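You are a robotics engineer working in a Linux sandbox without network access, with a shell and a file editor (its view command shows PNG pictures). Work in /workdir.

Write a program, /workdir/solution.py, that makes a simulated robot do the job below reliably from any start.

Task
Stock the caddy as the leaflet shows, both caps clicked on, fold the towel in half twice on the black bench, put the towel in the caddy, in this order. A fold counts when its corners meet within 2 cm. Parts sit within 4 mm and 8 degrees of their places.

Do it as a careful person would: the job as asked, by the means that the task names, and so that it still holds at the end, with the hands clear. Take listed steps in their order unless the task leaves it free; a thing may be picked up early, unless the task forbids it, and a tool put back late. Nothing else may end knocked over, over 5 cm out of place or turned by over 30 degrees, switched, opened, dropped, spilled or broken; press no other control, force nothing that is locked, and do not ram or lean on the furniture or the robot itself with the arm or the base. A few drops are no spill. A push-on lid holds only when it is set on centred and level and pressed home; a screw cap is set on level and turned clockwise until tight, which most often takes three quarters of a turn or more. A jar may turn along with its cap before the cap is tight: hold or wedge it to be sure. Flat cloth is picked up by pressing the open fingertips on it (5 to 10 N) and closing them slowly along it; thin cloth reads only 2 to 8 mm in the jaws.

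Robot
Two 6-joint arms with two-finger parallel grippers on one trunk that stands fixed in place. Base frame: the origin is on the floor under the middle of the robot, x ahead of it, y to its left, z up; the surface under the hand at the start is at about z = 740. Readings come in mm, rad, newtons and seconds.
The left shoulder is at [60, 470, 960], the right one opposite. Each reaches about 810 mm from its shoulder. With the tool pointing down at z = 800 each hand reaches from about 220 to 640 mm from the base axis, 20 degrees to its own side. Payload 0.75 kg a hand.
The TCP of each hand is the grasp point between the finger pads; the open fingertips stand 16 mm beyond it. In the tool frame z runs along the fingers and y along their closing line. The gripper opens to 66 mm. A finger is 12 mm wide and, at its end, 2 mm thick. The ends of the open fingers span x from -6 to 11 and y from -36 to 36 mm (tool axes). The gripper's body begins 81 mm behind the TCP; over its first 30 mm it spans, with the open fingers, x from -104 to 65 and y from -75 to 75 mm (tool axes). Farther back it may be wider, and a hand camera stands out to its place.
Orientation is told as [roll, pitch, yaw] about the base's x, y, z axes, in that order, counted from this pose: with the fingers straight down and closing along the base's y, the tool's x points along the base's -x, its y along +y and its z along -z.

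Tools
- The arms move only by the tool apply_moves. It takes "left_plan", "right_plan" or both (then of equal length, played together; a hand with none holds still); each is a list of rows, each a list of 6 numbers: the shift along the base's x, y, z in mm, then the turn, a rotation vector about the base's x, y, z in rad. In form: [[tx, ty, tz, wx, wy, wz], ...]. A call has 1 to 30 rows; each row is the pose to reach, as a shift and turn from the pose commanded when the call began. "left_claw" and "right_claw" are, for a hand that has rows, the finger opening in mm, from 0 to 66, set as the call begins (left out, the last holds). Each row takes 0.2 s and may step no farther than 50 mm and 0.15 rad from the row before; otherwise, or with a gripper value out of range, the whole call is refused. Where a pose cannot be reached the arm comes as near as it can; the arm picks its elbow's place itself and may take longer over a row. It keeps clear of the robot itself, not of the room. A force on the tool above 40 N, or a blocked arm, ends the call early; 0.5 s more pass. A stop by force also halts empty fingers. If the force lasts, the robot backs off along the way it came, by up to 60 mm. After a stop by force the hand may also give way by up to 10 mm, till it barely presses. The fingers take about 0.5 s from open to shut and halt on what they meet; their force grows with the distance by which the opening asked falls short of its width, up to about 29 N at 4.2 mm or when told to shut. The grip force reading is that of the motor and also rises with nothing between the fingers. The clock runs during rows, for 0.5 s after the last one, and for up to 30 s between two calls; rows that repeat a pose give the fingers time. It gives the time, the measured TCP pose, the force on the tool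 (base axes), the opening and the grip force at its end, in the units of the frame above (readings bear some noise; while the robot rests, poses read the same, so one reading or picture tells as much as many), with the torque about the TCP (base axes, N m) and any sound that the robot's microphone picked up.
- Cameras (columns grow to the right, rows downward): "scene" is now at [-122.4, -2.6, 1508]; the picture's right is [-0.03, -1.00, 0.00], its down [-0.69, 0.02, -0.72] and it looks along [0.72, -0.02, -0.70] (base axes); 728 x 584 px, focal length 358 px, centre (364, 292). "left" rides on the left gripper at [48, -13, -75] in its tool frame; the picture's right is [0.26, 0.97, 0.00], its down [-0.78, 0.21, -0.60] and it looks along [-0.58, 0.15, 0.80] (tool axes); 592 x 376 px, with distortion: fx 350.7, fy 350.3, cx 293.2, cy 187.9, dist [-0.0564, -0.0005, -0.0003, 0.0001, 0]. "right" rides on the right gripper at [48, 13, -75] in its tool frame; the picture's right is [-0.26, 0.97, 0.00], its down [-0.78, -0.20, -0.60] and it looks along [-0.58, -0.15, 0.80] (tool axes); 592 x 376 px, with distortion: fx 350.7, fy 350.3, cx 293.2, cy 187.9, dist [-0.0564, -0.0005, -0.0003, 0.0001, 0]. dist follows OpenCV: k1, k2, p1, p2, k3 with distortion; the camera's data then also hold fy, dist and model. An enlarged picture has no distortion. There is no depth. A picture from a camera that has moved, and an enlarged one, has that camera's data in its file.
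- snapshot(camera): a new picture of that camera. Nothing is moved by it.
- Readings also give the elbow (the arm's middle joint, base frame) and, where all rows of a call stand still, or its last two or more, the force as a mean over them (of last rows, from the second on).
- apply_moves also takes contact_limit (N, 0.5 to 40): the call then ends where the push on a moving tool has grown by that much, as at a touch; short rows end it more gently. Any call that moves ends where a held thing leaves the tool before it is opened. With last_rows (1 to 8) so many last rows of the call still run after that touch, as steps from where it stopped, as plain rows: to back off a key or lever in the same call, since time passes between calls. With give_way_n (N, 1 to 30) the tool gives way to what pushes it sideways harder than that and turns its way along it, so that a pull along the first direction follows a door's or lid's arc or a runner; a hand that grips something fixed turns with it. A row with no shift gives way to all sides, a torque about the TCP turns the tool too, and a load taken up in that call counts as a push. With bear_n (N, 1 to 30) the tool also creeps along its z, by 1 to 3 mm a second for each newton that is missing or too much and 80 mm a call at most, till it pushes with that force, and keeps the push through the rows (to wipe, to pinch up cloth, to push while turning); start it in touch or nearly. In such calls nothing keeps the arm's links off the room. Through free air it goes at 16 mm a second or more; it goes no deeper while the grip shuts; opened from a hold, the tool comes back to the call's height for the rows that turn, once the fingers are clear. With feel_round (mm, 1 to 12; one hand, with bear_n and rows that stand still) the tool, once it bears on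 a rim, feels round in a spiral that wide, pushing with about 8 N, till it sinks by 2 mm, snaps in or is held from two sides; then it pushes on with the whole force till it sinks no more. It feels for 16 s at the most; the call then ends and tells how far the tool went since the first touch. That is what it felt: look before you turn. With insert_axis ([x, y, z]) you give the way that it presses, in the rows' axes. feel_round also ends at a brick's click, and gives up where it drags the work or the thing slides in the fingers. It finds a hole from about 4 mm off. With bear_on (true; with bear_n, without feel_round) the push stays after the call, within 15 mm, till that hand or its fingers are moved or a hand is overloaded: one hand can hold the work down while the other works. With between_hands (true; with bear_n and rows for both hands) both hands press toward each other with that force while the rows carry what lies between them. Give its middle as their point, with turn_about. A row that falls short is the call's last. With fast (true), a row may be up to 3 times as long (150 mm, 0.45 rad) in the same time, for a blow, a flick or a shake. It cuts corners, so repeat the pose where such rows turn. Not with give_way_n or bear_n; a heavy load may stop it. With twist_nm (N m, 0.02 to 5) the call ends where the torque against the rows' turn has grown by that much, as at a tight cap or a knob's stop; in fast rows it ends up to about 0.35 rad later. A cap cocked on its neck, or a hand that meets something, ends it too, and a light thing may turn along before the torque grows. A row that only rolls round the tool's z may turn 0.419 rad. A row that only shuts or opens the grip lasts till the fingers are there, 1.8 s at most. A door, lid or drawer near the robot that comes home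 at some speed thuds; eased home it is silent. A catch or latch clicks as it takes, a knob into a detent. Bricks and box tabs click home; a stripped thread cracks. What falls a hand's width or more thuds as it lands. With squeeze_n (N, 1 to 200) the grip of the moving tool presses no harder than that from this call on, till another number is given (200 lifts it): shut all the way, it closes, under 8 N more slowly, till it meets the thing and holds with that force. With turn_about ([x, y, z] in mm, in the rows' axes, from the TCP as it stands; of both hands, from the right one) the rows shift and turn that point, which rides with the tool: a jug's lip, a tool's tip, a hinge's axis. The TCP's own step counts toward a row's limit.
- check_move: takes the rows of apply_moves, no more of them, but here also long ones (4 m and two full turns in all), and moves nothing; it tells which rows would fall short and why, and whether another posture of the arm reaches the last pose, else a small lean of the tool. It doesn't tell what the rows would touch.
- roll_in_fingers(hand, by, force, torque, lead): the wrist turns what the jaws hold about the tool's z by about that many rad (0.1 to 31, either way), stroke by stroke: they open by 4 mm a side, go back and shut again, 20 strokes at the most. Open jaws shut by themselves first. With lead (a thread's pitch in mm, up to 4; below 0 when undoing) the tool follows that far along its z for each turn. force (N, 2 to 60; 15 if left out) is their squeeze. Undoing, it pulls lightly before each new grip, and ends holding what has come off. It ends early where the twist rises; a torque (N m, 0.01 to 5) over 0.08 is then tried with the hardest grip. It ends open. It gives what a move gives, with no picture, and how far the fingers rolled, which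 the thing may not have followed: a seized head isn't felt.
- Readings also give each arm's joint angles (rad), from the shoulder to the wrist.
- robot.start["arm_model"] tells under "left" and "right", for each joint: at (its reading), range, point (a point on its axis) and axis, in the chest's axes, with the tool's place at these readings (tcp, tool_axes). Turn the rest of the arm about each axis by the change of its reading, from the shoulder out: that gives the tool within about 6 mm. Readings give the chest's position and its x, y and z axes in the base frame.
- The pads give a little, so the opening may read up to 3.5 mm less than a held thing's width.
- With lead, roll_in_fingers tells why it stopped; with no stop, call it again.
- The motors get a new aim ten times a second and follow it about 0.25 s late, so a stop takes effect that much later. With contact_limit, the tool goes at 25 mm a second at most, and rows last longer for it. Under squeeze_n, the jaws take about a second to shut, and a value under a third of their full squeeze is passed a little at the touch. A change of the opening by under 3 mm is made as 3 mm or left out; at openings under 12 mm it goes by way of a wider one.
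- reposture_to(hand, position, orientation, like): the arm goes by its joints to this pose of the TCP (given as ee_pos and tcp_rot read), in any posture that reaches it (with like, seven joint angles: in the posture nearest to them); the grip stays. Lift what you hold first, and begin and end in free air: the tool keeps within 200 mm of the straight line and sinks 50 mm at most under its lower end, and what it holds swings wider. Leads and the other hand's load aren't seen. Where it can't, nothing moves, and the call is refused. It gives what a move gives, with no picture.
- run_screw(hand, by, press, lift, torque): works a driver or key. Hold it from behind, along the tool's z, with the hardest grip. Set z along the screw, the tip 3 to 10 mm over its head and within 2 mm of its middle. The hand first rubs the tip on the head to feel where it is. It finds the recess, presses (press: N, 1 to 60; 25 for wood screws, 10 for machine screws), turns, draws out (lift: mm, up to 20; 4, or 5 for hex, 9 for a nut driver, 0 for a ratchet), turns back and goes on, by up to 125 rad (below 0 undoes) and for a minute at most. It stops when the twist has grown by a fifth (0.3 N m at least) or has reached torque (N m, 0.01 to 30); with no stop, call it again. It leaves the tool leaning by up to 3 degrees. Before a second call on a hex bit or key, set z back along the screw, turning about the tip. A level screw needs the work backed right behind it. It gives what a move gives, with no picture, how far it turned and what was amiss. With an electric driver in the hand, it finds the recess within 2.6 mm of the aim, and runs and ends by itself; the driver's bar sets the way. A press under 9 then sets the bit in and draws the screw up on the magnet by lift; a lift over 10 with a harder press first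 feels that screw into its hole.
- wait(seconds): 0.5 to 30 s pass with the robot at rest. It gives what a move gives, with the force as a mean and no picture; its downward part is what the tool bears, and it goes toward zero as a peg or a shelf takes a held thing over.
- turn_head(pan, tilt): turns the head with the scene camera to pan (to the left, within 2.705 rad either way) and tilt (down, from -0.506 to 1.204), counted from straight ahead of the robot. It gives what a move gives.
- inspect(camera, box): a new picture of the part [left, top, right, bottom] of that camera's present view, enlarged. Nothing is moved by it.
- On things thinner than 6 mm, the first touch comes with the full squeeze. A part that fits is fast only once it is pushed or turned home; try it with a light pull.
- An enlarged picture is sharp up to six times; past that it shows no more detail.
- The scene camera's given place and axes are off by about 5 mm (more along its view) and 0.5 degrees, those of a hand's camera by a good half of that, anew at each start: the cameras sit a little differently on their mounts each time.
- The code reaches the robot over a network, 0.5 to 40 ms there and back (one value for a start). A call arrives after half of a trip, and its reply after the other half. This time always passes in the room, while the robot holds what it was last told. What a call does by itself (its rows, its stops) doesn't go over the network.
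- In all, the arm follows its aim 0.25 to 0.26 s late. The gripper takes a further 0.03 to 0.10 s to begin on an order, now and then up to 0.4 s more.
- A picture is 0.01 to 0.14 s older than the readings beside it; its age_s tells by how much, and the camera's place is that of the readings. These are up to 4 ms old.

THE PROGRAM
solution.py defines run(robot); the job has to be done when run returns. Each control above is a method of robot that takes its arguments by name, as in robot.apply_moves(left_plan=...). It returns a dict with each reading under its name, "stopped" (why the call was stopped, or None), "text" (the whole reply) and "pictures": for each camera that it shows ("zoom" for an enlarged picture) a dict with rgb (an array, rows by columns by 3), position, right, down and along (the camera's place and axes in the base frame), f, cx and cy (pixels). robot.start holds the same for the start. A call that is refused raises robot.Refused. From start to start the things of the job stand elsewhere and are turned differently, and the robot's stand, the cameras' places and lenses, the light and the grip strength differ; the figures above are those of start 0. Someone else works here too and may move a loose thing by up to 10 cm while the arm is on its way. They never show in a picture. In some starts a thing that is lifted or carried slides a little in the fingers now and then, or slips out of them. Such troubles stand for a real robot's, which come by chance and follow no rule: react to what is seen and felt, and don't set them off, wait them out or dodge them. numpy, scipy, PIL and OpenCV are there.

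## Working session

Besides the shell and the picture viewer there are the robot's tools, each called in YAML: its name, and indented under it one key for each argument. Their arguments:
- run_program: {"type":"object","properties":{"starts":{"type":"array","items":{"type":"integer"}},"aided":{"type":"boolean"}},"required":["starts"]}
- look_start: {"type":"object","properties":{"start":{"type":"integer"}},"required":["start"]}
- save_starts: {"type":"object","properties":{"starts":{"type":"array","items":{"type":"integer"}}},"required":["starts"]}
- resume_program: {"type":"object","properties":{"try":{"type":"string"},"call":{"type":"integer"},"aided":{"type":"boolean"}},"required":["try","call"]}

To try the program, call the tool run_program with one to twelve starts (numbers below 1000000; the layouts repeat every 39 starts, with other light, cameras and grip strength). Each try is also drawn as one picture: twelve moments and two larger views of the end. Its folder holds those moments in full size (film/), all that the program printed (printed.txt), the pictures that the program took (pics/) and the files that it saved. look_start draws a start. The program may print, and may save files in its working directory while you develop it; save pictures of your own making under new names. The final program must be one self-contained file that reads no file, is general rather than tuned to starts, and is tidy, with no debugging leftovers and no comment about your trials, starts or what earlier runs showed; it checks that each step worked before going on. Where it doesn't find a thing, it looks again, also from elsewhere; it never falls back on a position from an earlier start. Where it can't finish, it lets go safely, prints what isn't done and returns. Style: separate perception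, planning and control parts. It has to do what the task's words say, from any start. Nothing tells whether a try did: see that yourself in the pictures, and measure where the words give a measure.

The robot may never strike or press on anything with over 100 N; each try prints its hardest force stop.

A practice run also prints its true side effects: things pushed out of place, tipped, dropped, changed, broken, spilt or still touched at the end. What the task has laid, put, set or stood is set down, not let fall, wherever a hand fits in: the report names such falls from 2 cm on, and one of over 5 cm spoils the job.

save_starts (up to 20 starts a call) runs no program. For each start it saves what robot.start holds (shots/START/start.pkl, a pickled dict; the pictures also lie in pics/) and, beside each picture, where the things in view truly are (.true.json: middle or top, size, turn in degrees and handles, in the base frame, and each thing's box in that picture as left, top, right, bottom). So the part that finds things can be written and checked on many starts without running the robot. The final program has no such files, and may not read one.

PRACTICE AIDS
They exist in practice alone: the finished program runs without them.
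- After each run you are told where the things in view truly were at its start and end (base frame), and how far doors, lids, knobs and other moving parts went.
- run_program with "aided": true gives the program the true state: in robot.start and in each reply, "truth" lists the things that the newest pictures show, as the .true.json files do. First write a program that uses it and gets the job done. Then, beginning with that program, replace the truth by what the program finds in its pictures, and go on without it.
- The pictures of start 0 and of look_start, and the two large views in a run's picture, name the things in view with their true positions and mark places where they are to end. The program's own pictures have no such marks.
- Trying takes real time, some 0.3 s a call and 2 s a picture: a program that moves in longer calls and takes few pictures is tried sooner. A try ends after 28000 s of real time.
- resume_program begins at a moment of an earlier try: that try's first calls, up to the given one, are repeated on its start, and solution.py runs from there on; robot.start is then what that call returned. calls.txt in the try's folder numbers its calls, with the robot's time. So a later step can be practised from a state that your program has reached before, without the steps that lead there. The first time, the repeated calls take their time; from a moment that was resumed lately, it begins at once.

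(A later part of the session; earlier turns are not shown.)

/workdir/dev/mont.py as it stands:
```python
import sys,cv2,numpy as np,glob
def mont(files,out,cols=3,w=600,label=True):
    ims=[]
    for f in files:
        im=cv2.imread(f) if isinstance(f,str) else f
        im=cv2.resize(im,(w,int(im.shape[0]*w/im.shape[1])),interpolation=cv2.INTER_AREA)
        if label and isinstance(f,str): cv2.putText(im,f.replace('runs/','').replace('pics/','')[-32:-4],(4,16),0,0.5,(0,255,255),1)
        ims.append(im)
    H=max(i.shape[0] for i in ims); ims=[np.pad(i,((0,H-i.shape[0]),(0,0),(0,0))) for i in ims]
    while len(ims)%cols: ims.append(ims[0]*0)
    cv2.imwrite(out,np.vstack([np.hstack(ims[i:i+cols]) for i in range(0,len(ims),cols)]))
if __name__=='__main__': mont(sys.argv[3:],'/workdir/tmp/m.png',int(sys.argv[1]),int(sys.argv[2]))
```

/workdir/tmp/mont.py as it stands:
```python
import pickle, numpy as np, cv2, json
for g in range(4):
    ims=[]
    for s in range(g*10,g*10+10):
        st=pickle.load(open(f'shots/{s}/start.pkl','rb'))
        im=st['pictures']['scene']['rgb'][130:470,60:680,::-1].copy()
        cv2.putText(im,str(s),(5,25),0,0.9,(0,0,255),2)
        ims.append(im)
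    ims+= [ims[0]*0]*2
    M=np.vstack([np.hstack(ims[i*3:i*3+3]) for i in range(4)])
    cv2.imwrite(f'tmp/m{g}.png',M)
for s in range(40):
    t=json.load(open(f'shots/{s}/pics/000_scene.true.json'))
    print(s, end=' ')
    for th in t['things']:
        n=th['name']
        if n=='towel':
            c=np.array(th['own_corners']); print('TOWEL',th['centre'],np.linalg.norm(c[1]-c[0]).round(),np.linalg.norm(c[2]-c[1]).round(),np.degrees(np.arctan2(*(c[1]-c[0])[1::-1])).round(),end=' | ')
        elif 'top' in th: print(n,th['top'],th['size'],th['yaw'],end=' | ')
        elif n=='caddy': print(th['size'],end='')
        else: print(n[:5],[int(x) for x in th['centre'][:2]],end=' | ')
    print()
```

```bash
cd /workdir; cut -c1-220 runs/070_start35/log.txt | sed -n '28,120p'
```

```text
 # 23 41.0 apply L [427.9, 258.7, 821.2] F [2.0, -2.6, 2.7] op 53.0  
settled 1 [0.62]
sight brush [438.5, 248.3, 740.1] d [0.64, -4.04, 0.25] q 0.95 0.89 38 tilt 3.6 ERR [-1.5, 5.26, 0.14] 0
 # 25 42.4 apply L [441.5, 252.1, 795.3] F [-7.1, 4.2, 2.7] op 53.0  
settled 0 [1.66]
 # 26 43.2 apply L [441.9, 251.4, 795.6] F [-0.6, -1.5, -0.2] op 53.0  
sight brush [439.4, 248.4, 740.7] d [-1.1, -3.87, 0.66] q 1.0 0.85 37 tilt 3.4 ERR [-0.63, 5.43, 0.65] 0
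miss [-1.08, -0.64, -1.23]
 # 28 44.2 apply L [442.1, 251.6, 795.6] F [-1.6, 0.2, 0.5] op 30.1 {'left_claw': 0.0, 'squeeze_n': 200} 
relay [442.4, -58.2, 746.0] lean 0.4
carry at 24.0
 # 29 46.3 apply L [442.6, 152.5, 818.4] F [1.3, -1.3, -0.7] op 0.0  ['stopped in row 5 (left hand): the held thing left the tool; the commanded pose is now the measured one']
RES FAIL 29 a move was cut short (stopped in row 5 (left hand): the held thing lef
PICF 30
 # 31 49.7 apply L [343.4, 478.5, 1037.2] F [-0.1, -1.9, -4.8] op 0.0  
 # 32 50.5 repos L [342.7, 479.7, 1036.4] F [3.1, -0.9, 3.9] op 0.0 {'hand': 'left'} 
scene caddy [459.5, -389.8, 739.8] yaw -0.2 tilt 0.5 q 0.96 0.99 536 true [460.0, -375.0, 744.0] -90.0
survey bag roll [494.8, 322.8, 740.0] 0.8 red tape [451.7, 493.4, 740.0] 0.78 cap [351.4, 280.6, 740.0] 0.76 cap [699.8, 149.3, 740.0] 0.6 brush [446.3, 217.1, 740.0] 0.76 blue tape [673.3, 295.1, 740.0] 0.84
scene brush [446.8, 215.6, 740.0] d [0.53, -1.52, 0.0] q 0.43 0.56 82 tilt 0.5 ERR [2.82, -10.4, -3.0] 9
scene, bare brush [446.7, 216.0, 740.0] d [0.4, -1.16, 0.0] q 0.27 0.59 70 tilt 0.6 ERR [2.69, -10.05, -3.0] 9
fallen brush [450.4, 218.1, 762.1] axis [0.85, 0.52, -0.01] q 0.62 0.74 86 true [444.0, 226.0, 771.0] 9
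grasp left brush [426.5, 203.5, 762.4] yaw 0.63 lean 1.08 shift -4.0
 # 36 56.3 apply L [497.7, 244.4, 824.0] F [-7.0, 2.5, 2.2] op 52.6 {'left_claw': 53} 
sight brush [412.9, 201.1, 768.6] d [-13.55, -2.4, 6.16] q 0.47 0.48 53 tilt 89.9 ERR [-31.1, -24.9, 25.6] 9
sight brush [432.9, 212.9, 759.5] d [-14.65, -7.16, -2.9] q 0.29 0.17 123 tilt 92.8 ERR [-11.07, -13.08, 16.52] 9
RES FAIL 37 the brush is not where it was
PICF 38
 # 39 60.1 apply L [339.6, 480.8, 1029.8] F [7.2, -0.4, 1.9] op 52.6  
scene caddy [459.5, -389.8, 739.8] yaw -0.2 tilt 0.5 q 0.96 0.99 536 true [460.0, -375.0, 744.0] -90.0
survey bag roll [494.7, 322.8, 740.0] 0.8 red tape [451.6, 493.4, 740.0] 0.8 cap [351.4, 280.5, 740.0] 0.75 cap [699.8, 149.3, 740.0] 0.6 brush [446.3, 217.1, 740.0] 0.79 blue tape [673.3, 295.1, 740.0] 0.85
scene brush [446.7, 215.5, 740.0] d [0.44, -1.62, 0.0] q 0.46 0.57 82 tilt 0.5 ERR [2.74, -10.48, -2.99] 9
scene, bare brush [446.3, 217.1, 740.0] d [-0.03, -0.09, 0.0] q 0.31 0.51 77 tilt 0.2 ERR [2.27, -8.95, -2.99] 9
fallen brush [450.4, 218.0, 762.1] axis [0.85, 0.52, -0.01] q 0.56 0.75 86 true [444.0, 226.0, 771.0] 9
grasp left brush [426.5, 203.4, 762.4] yaw 0.63 lean 1.08 shift -4.0
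 # 43 65.9 apply L [500.6, 244.2, 824.6] F [3.5, -1.1, 2.2] op 52.6 {'left_claw': 53} 
sight brush [413.1, 201.1, 769.6] d [-13.46, -2.27, 7.19] q 0.62 0.51 45 tilt 84.1 ERR [-30.9, -24.9, 26.6] 9
 # 45 67.3 apply L [479.0, 237.1, 816.2] F [14.4, -5.0, -3.3] op 52.6  
 # 46 68.1 apply L [478.7, 237.3, 819.2] F [13.7, -5.0, -3.7] op 52.6  
settled 1 [0.57]
sight brush [414.5, 202.9, 770.5] d [1.45, 2.09, 0.85] q 0.38 0.28 101 tilt 88.9 ERR [-29.5, -23.1, 27.5] 9
sight brush [432.2, 221.7, 767.3] d [-14.43, 0.38, -2.34] q 0.25 0.15 128 tilt 89.7 ERR [-11.8, -4.3, 24.3] 9
RES FAIL 47 the brush is not where it was
PICF 48
 # 49 72.1 apply L [339.3, 479.9, 1030.2] F [5.7, -1.5, 2.0] op 52.6  
scene caddy [459.5, -389.8, 739.8] yaw -0.2 tilt 0.6 q 0.96 0.99 536 true [460.0, -375.0, 744.0] -90.0
survey bag roll [494.8, 322.8, 740.0] 0.8 red tape [451.7, 493.4, 740.0] 0.8 cap [351.4, 280.5, 740.0] 0.77 cap [699.8, 149.3, 740.0] 0.6 brush [446.3, 216.9, 740.0] 0.79 blue tape [673.3, 295.1, 740.0] 0.84
scene brush [446.8, 215.6, 740.0] d [0.53, -1.35, 0.01] q 0.41 0.57 82 tilt 0.8 ERR [2.85, -10.41, -2.99] 9
scene, bare brush [446.8, 215.9, 740.0] d [0.53, -1.03, 0.0] q 0.4 0.59 67 tilt 0.7 ERR [2.84, -10.09, -3.0] 9
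fallen brush [450.4, 218.0, 762.1] axis [0.85, 0.52, -0.01] q 0.62 0.74 86 true [444.0, 226.0, 771.0] 9
grasp left brush [426.6, 203.4, 762.4] yaw 0.63 lean 1.08 shift -4.0
 # 53 78.0 apply L [499.9, 244.8, 825.2] F [-0.9, -0.2, 2.6] op 52.6 {'left_claw': 53} 
sight brush [411.9, 201.4, 766.3] d [-14.66, -1.94, 3.87] q 0.68 0.5 47 tilt 84.4 ERR [-32.1, -24.6, 23.3] 9
 # 55 79.5 apply L [478.7, 237.7, 816.5] F [13.1, -4.7, -3.7] op 52.6  
 # 56 80.4 apply L [477.8, 237.1, 820.0] F [7.3, -2.9, -3.5] op 52.6  
settled 1 [0.48]
sight brush [411.5, 205.2, 759.4] d [-0.71, 4.57, -10.23] q 0.41 0.4 82 tilt 83.0 ERR [-32.5, -20.8, 16.4] 9
sight brush [432.6, 221.0, 768.3] d [-13.51, -0.35, -1.38] q 0.23 0.14 128 tilt 90.6 ERR [-11.4, -5.0, 25.3] 9
RES FAIL 57 the brush is not where it was
PICF 58
 # 59 84.2 apply L [341.0, 479.9, 1031.1] F [6.5, -0.3, 1.9] op 52.6  
scene caddy [459.5, -389.8, 739.8] yaw -0.2 tilt 0.6 q 0.96 0.99 536 true [460.0, -375.0, 744.0] -90.0
survey bag roll [494.8, 322.8, 740.0] 0.8 red tape [451.7, 493.4, 740.0] 0.8 cap [351.4, 280.5, 740.0] 0.75 cap [699.8, 149.3, 740.0] 0.59 brush [446.3, 217.2, 740.0] 0.78 blue tape [673.3, 295.1, 740.0] 0.85
scene brush [446.8, 215.6, 740.0] d [0.46, -1.6, 0.0] q 0.45 0.56 82 tilt 0.7 ERR [2.81, -10.42, -2.99] 9
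scene, bare brush [446.6, 215.9, 740.0] d [0.23, -1.3, 0.0] q 0.26 0.6 69 tilt 0.7 ERR [2.57, -10.11, -2.99] 9
fallen brush [450.4, 218.0, 762.1] axis [0.85, 0.52, -0.02] q 0.64 0.72 86 true [444.0, 226.0, 771.0] 9
grasp left brush [426.6, 203.3, 762.6] yaw 0.63 lean 1.08 shift -8.0
 # 63 90.3 apply L [501.5, 244.4, 829.7] F [1.2, 0.3, 2.8] op 52.6 {'left_claw': 53} 
sight brush [411.0, 202.0, 766.6] d [-15.54, -1.34, 3.98] q 0.49 0.49 51 tilt 89.9 ERR [-33.0, -24.0, 23.6] 9
sight brush [432.5, 210.1, 754.1] d [-14.86, -9.62, -8.47] q 0.38 0.16 119 tilt 92.8 ERR [-11.51, -15.92, 11.15] 9
RES FAIL 64 the brush is not where it was
PICF 65
 # 66 94.1 apply L [341.1, 478.8, 1030.0] F [7.8, -1.4, 2.3] op 52.6  
scene caddy [459.5, -389.9, 739.8] yaw -0.2 tilt 0.7 q 0.95 1.0 536 true [460.0, -375.0, 744.0] -90.0
survey bag roll [494.8, 322.8, 740.0] 0.79 red tape [451.7, 493.4, 740.0] 0.79 cap [351.4, 280.5, 740.0] 0.76 cap [699.8, 149.3, 740.0] 0.6 brush [446.2, 217.1, 740.0] 0.79 blue tape [673.6, 295.2, 740.0] 0.84
scene brush [446.8, 215.6, 740.0] d [0.55, -1.49, 0.0] q 0.44 0.54 82 tilt 0.3 ERR [2.77, -10.4, -2.99] 9
scene, bare brush [446.8, 215.9, 740.0] d [0.62, -1.24, 0.0] q 0.36 0.59 70 tilt 0.7 ERR [2.83, -10.14, -2.99] 9
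fallen brush [450.4, 218.1, 762.1] axis [0.85, 0.52, -0.01] q 0.6 0.74 86 true [444.0, 226.0, 771.0] 9
grasp left brush [426.5, 203.5, 762.4] yaw 0.63 lean 1.08 shift -4.0
 # 70 100.1 apply L [499.4, 243.5, 825.2] F [0.3, -0.8, 2.9] op 52.6 {'left_claw': 53} 
sight brush [413.6, 201.3, 774.3] d [-12.89, -2.18, 11.86] q 0.6 0.5 50 tilt 88.9 ERR [-30.4, -24.7, 31.3] 9
sight brush [431.6, 211.9, 755.6] d [-15.57, -8.19, -6.8] q 0.32 0.19 118 tilt 91.5 ERR [-12.39, -14.13, 12.62] 9
RES FAIL 71 the brush is not where it was
PICF 72
 # 73 104.0 apply L [339.9, 478.4, 1030.8] F [6.3, -1.7, 2.5] op 52.6  
RES undone 9
```

```bash
cd /workdir; grep -n "RES stocked" runs/070_start21/log.txt; awk '/RES stocked/{f=1} f' runs/070_start21/log.txt | cut -c1-260 | head -70
```

```text
550:RES stocked 372 410 309
RES stocked 372 410 309
track [401.5, -376.9, 740.2] yaw -0.1 tilt 0.3 q 0.87 1.0 661 true [410.0, -375.0, 744.0] -90.0
towel [426.5, -36.6, 746.0] 409.2 308.7 0.98 corners [282.6, 173.9] [269.6, -225.2] [562.2, -241.0] [574.3, 152.8] true [[286.0, 181.0, 743.0], [273.0, -221.0, 743.0], [570.0, -240.0, 743.0], [582.0, 162.0, 743.0]]
 # 384 378.8 apply L [284.4, 148.4, 780.3] F [1.0, -0.3, 3.0] op 39.6 R [274.0, -185.1, 779.9] F [1.4, 1.7, 2.5] op 39.6 {'left_claw': 40.0, 'right_claw': 40.0} 
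 # 385 379.5 apply L [282.8, 150.7, 777.8] F [-2.5, 3.4, 2.2] op 39.6  
 # 386 380.2 apply L [283.6, 151.9, 777.5] F [-1.1, 1.2, -1.6] op 39.6  
settled 2 [2.25, 0.91]
edge left [284.1, 153.2, 746.0] d 0.65
edge right [270.5, -188.5, 746.0] d 2.6
RES sh -0.6 -2.6
 # 389 382.9 apply L [430.9, 151.1, 775.6] F [-1.5, 0.4, 2.7] op 53.6 R [417.8, -217.1, 774.6] F [-3.0, -0.9, 2.2] op 53.6 {'left_claw': 54.0, 'right_claw': 54.0} 
 # 390 383.6 apply R [420.3, -215.2, 775.2] F [-7.8, -4.2, 2.1] op 53.6  
settled 1 [1.08, 0.94]
edge left [432.0, 167.6, 746.0] d -1.08
edge right [419.2, -234.1, 746.0] d 0.05
 # 393 384.4 apply L [432.3, 149.7, 773.0] F [-6.8, 5.8, 2.7] op 53.6 R [422.4, -214.5, 773.9] F [1.1, 2.2, 2.3] op 53.6  
 # 394 385.1 apply L [431.2, 148.7, 772.2] F [7.7, -5.4, -3.7] op 53.6 R [418.8, -216.9, 771.0] F [-1.9, -0.4, 2.0] op 53.6  
 # 395 385.9 apply R [420.7, -216.9, 770.9] F [0.2, 0.4, -2.2] op 53.6  
settled 3 [1.09, 2.45]
 # 396 386.8 apply L [430.2, 149.3, 762.2] F [-0.3, 0.4, 3.6] op 53.6 R [421.7, -215.7, 762.9] F [-2.0, -3.0, 1.6] op 53.6  
 # 397 388.3 apply L [430.7, 149.1, 760.3] F [-3.4, 2.7, 10.1] op 53.6 R [422.7, -214.9, 760.0] F [-3.4, -3.2, 8.1] op 53.6 {'bear_n': 3.5, 'insert_axis': [0.0, 0.0, -1.0]} 
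pressed [0.06, -0.08, -2.7] [2.1, 0.74, -3.0]
 # 398 394.3 apply L [429.4, 146.6, 761.4] F [3.3, -3.7, 7.9] op 14.0 R [423.2, -213.7, 759.8] F [-3.0, -1.7, 6.7] op 5.0 {'squeeze_n': 6, 'bear_n': 3.5, 'insert_axis': [0.0, 0.0, -1.0], 'left_claw': 0.0, 'right_claw': 0.0} 
 # 399 395.7 apply L [429.2, 145.8, 761.3] F [0.2, -1.2, 8.1] op 9.4 R [423.1, -213.8, 759.9] F [-5.2, -3.0, 7.6] op 4.0 {'left_claw': 0.0, 'right_claw': 0.0, 'squeeze_n': 200, 'bear_n': 3.5, 'insert_axis': [0.0, 0.0, -1.0]} 
 # 400 397.0 apply L [425.2, 148.0, 780.8] F [1.3, -0.9, -5.0] op 8.3 R [419.8, -214.0, 781.0] F [-1.0, 1.0, -5.4] op 4.0  
RES op 8.3 4.0
 # 401 398.2 apply L [429.6, 145.3, 766.7] F [-6.8, 4.7, 4.4] op 8.3 R [422.5, -213.4, 763.2] F [-8.2, -4.1, 3.0] op 4.0  
 # 402 399.3 apply L [429.9, 145.7, 765.7] F [-5.9, 5.1, 2.7] op 53.6 {'left_claw': 54.0} 
 # 403 400.8 apply L [419.7, 177.0, 786.9] F [5.1, -14.5, -3.9] op 54.0  
 # 404 402.1 apply L [418.9, 176.6, 820.6] F [-0.8, -9.4, -6.8] op 60.1 {'left_claw': 60.0} 
 # 405 403.9 apply R [419.9, -197.2, 765.7] F [1.5, 1.7, 0.4] op 53.6 {'right_claw': 54.0} 
 # 406 405.4 apply R [419.1, -256.3, 786.5] F [6.8, 6.6, -3.7] op 53.6  
 # 407 406.7 apply R [419.1, -262.8, 819.5] F [-2.4, 0.2, -5.6] op 59.8 {'right_claw': 60.0} 
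 # 408 412.0 apply L [336.2, 485.6, 1028.7] F [2.5, -0.1, -3.2] op 60.1  
 # 409 412.8 repos L [339.8, 483.5, 1033.4] F [-0.7, 1.4, -4.3] op 60.1 {'hand': 'left'} 
 # 410 417.7 apply R [336.9, -481.9, 1029.4] F [-0.6, 1.1, -6.5] op 59.8  
 # 411 418.4 repos R [339.3, -482.7, 1033.5] F [-2.7, -2.5, -5.1] op 59.8 {'hand': 'right'} 
RES FAIL 411 the fingers did not catch the towel cleanly
PICF 412
track [400.3, -380.4, 740.2] yaw 0.7 tilt 0.4 q 0.87 1.0 660 true [409.0, -378.0, 744.0] -89.0
towel [462.2, 578.0, 752.0] 538.4 192.7 0.55 corners [581.3, 818.6] [298.7, 352.3] [441.2, 332.4] [622.1, 805.8] true [[316.0, 434.0, 929.0], [302.0, 357.0, 743.0], [530.0, 466.0, 743.0], [273.0, 508.0, 918.0]]
RES FAIL 415 the towel's edge is not where it should be
PICF 416
track [400.4, -380.4, 740.2] yaw 0.7 tilt 0.4 q 0.87 1.0 660 true [409.0, -378.0, 744.0] -89.0
towel [462.2, 578.0, 752.0] 538.4 192.6 0.55 corners [581.3, 818.6] [298.7, 352.3] [441.2, 332.4] [622.1, 805.8] true [[316.0, 434.0, 929.0], [302.0, 357.0, 743.0], [530.0, 466.0, 743.0], [273.0, 509.0, 919.0]]
RES FAIL 419 the towel's edge is not where it should be
PICF 420
track [400.4, -380.4, 740.2] yaw 0.7 tilt 0.4 q 0.87 1.0 660 true [409.0, -378.0, 744.0] -89.0
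towel [462.2, 578.0, 752.0] 538.6 192.8 0.55 corners [579.5, 816.5] [298.7, 352.3] [441.2, 332.4] [623.6, 802.9] true [[316.0, 434.0, 929.0], [302.0, 357.0, 743.0], [530.0, 466.0, 743.0], [273.0, 508.0, 919.0]]
RES FAIL 423 the towel's edge is not where it should be
PICF 424
RES undone 3
```

```bash
cd /workdir; ls runs/070_start35/p | head -30; python3 dev/mont.py 2 800 runs/070_start35/p/03[3-5]_zoom.png runs/070_start35/p/037_*.png; cp tmp/m.png tmp/m1.png; ls runs/070_start21/p | tail; python3 dev/mont.py 2 800 runs/070_start21/p/41[2-5]_zoom.png; cp tmp/m.png tmp/m2.png
```

```text
001_scene.json
001_scene.png
006_zoom.json
006_zoom.png
007_zoom.json
007_zoom.png
009_left.json
009_left.png
012_right.json
012_right.png
014_zoom.json
014_zoom.png
015_zoom.json
015_zoom.png
017_right.json
017_right.png
019_zoom.json
019_zoom.png
021_left.json
021_left.png
024_left.json
024_left.png
027_left.json
027_left.png
030_zoom.json
030_zoom.png
033_zoom.json
033_zoom.png
034_zoom.json
034_zoom.png
420_zoom.json
420_zoom.png
421_zoom.json
421_zoom.png
422_zoom.json
422_zoom.png
423_zoom.json
423_zoom.png
424_zoom.json
424_zoom.png
```

View /workdir/tmp/m1.png

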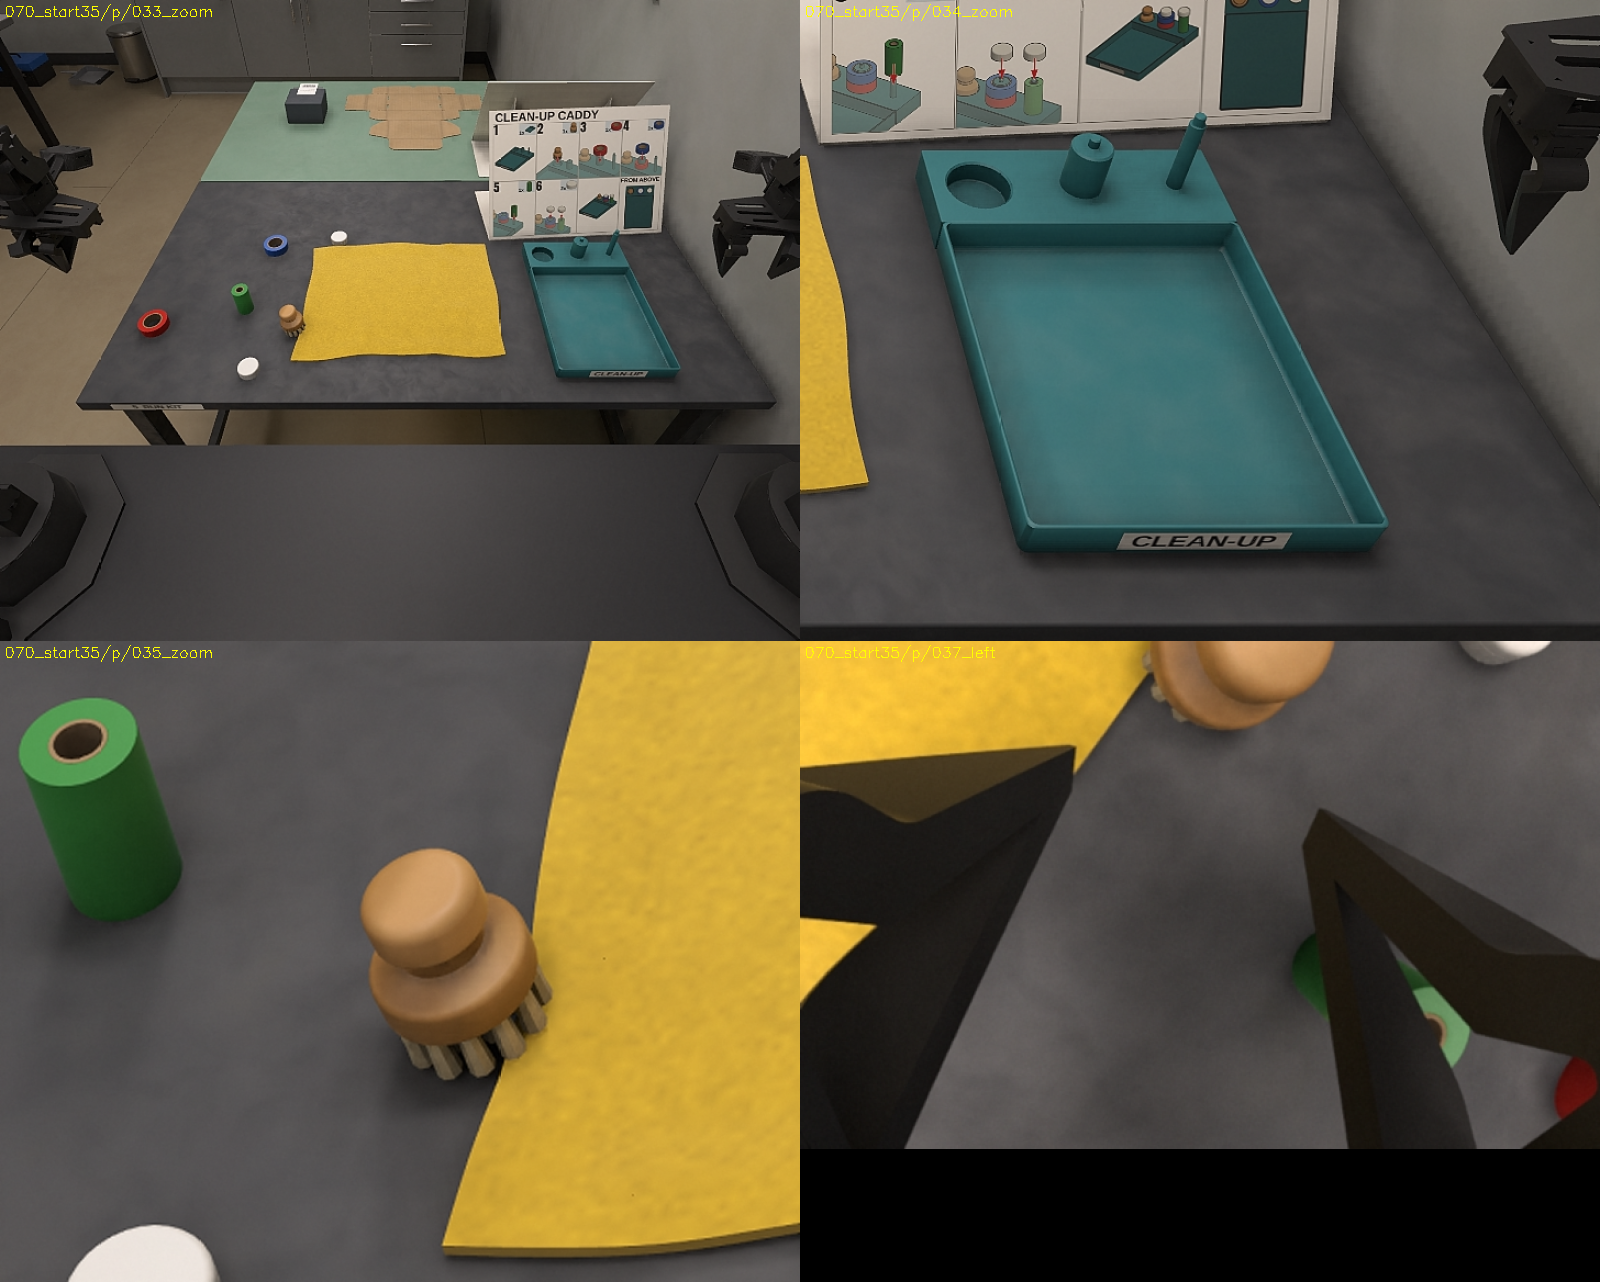

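View /workdir/tmp/m2.png

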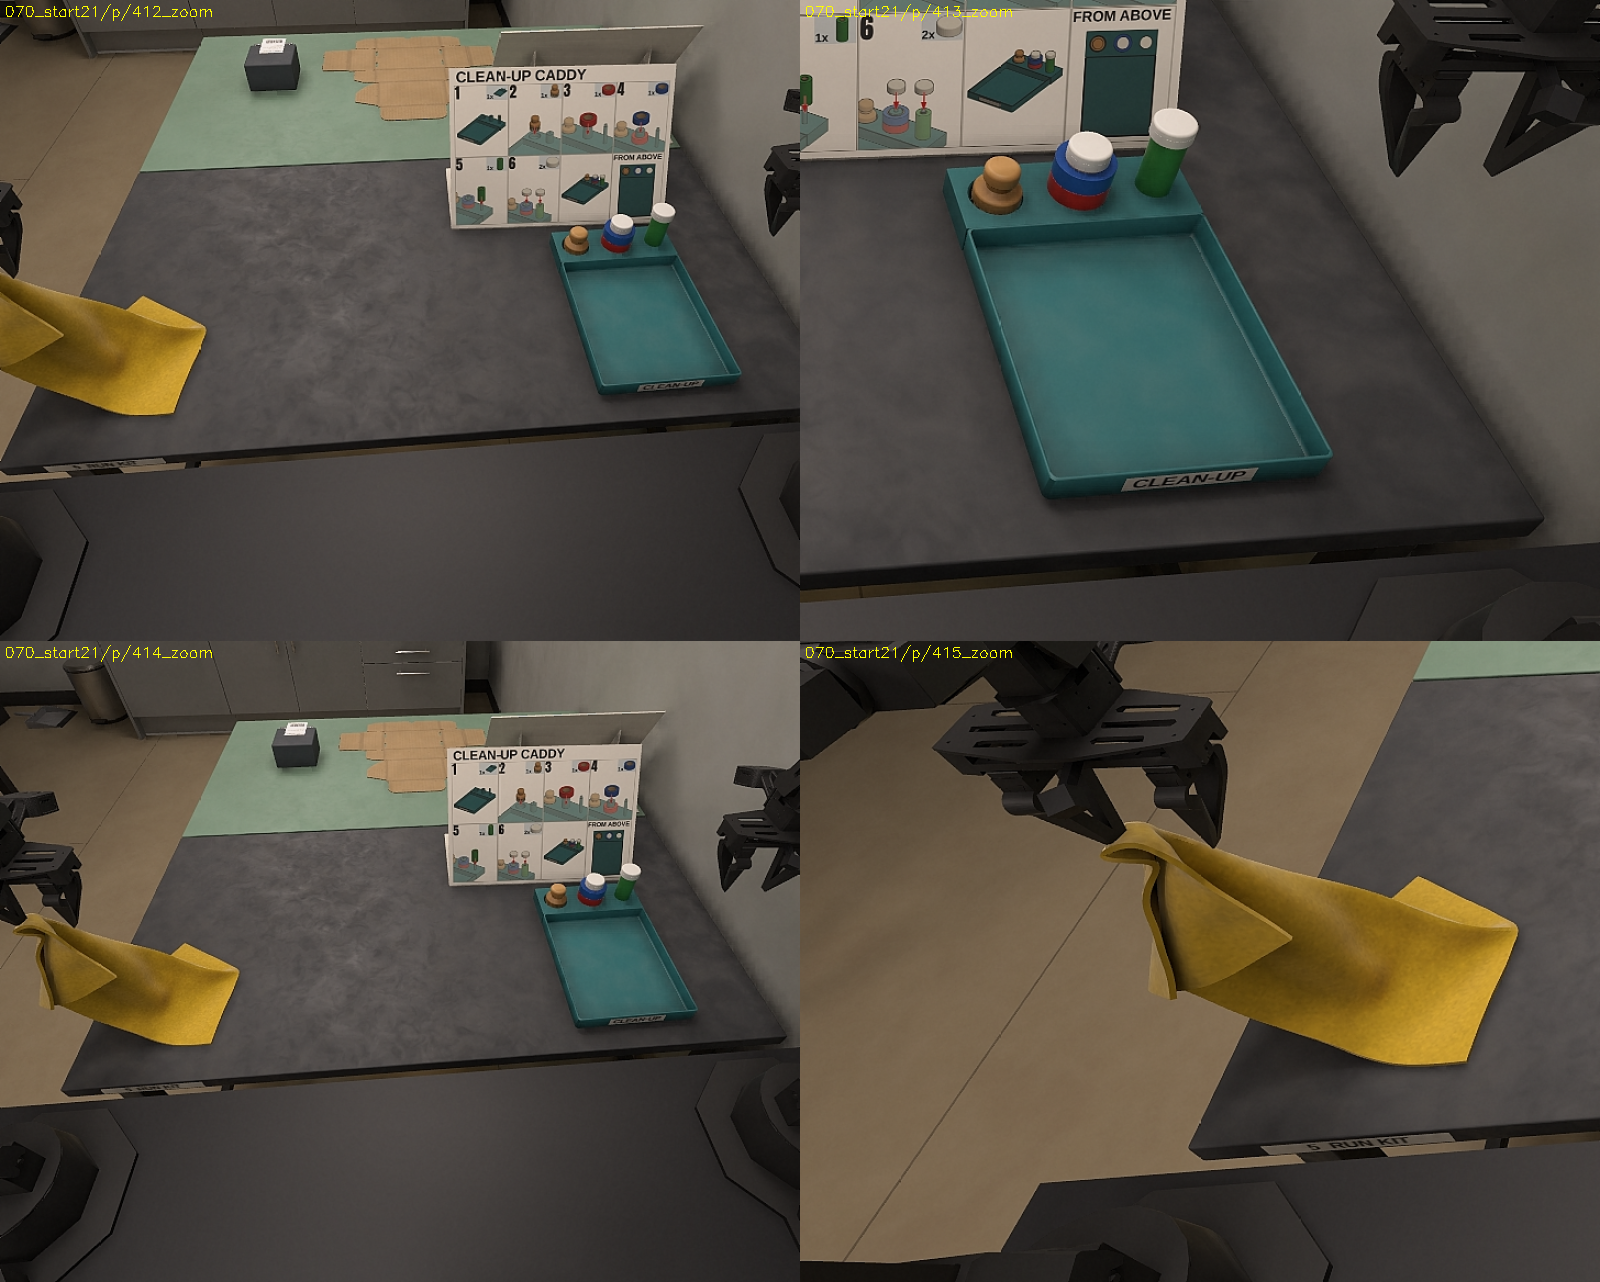

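```bash
cd /workdir; grep -n -i "hook" -A14 src/old_r_cloth_P.py | head -80
```

```text
(no output)
```

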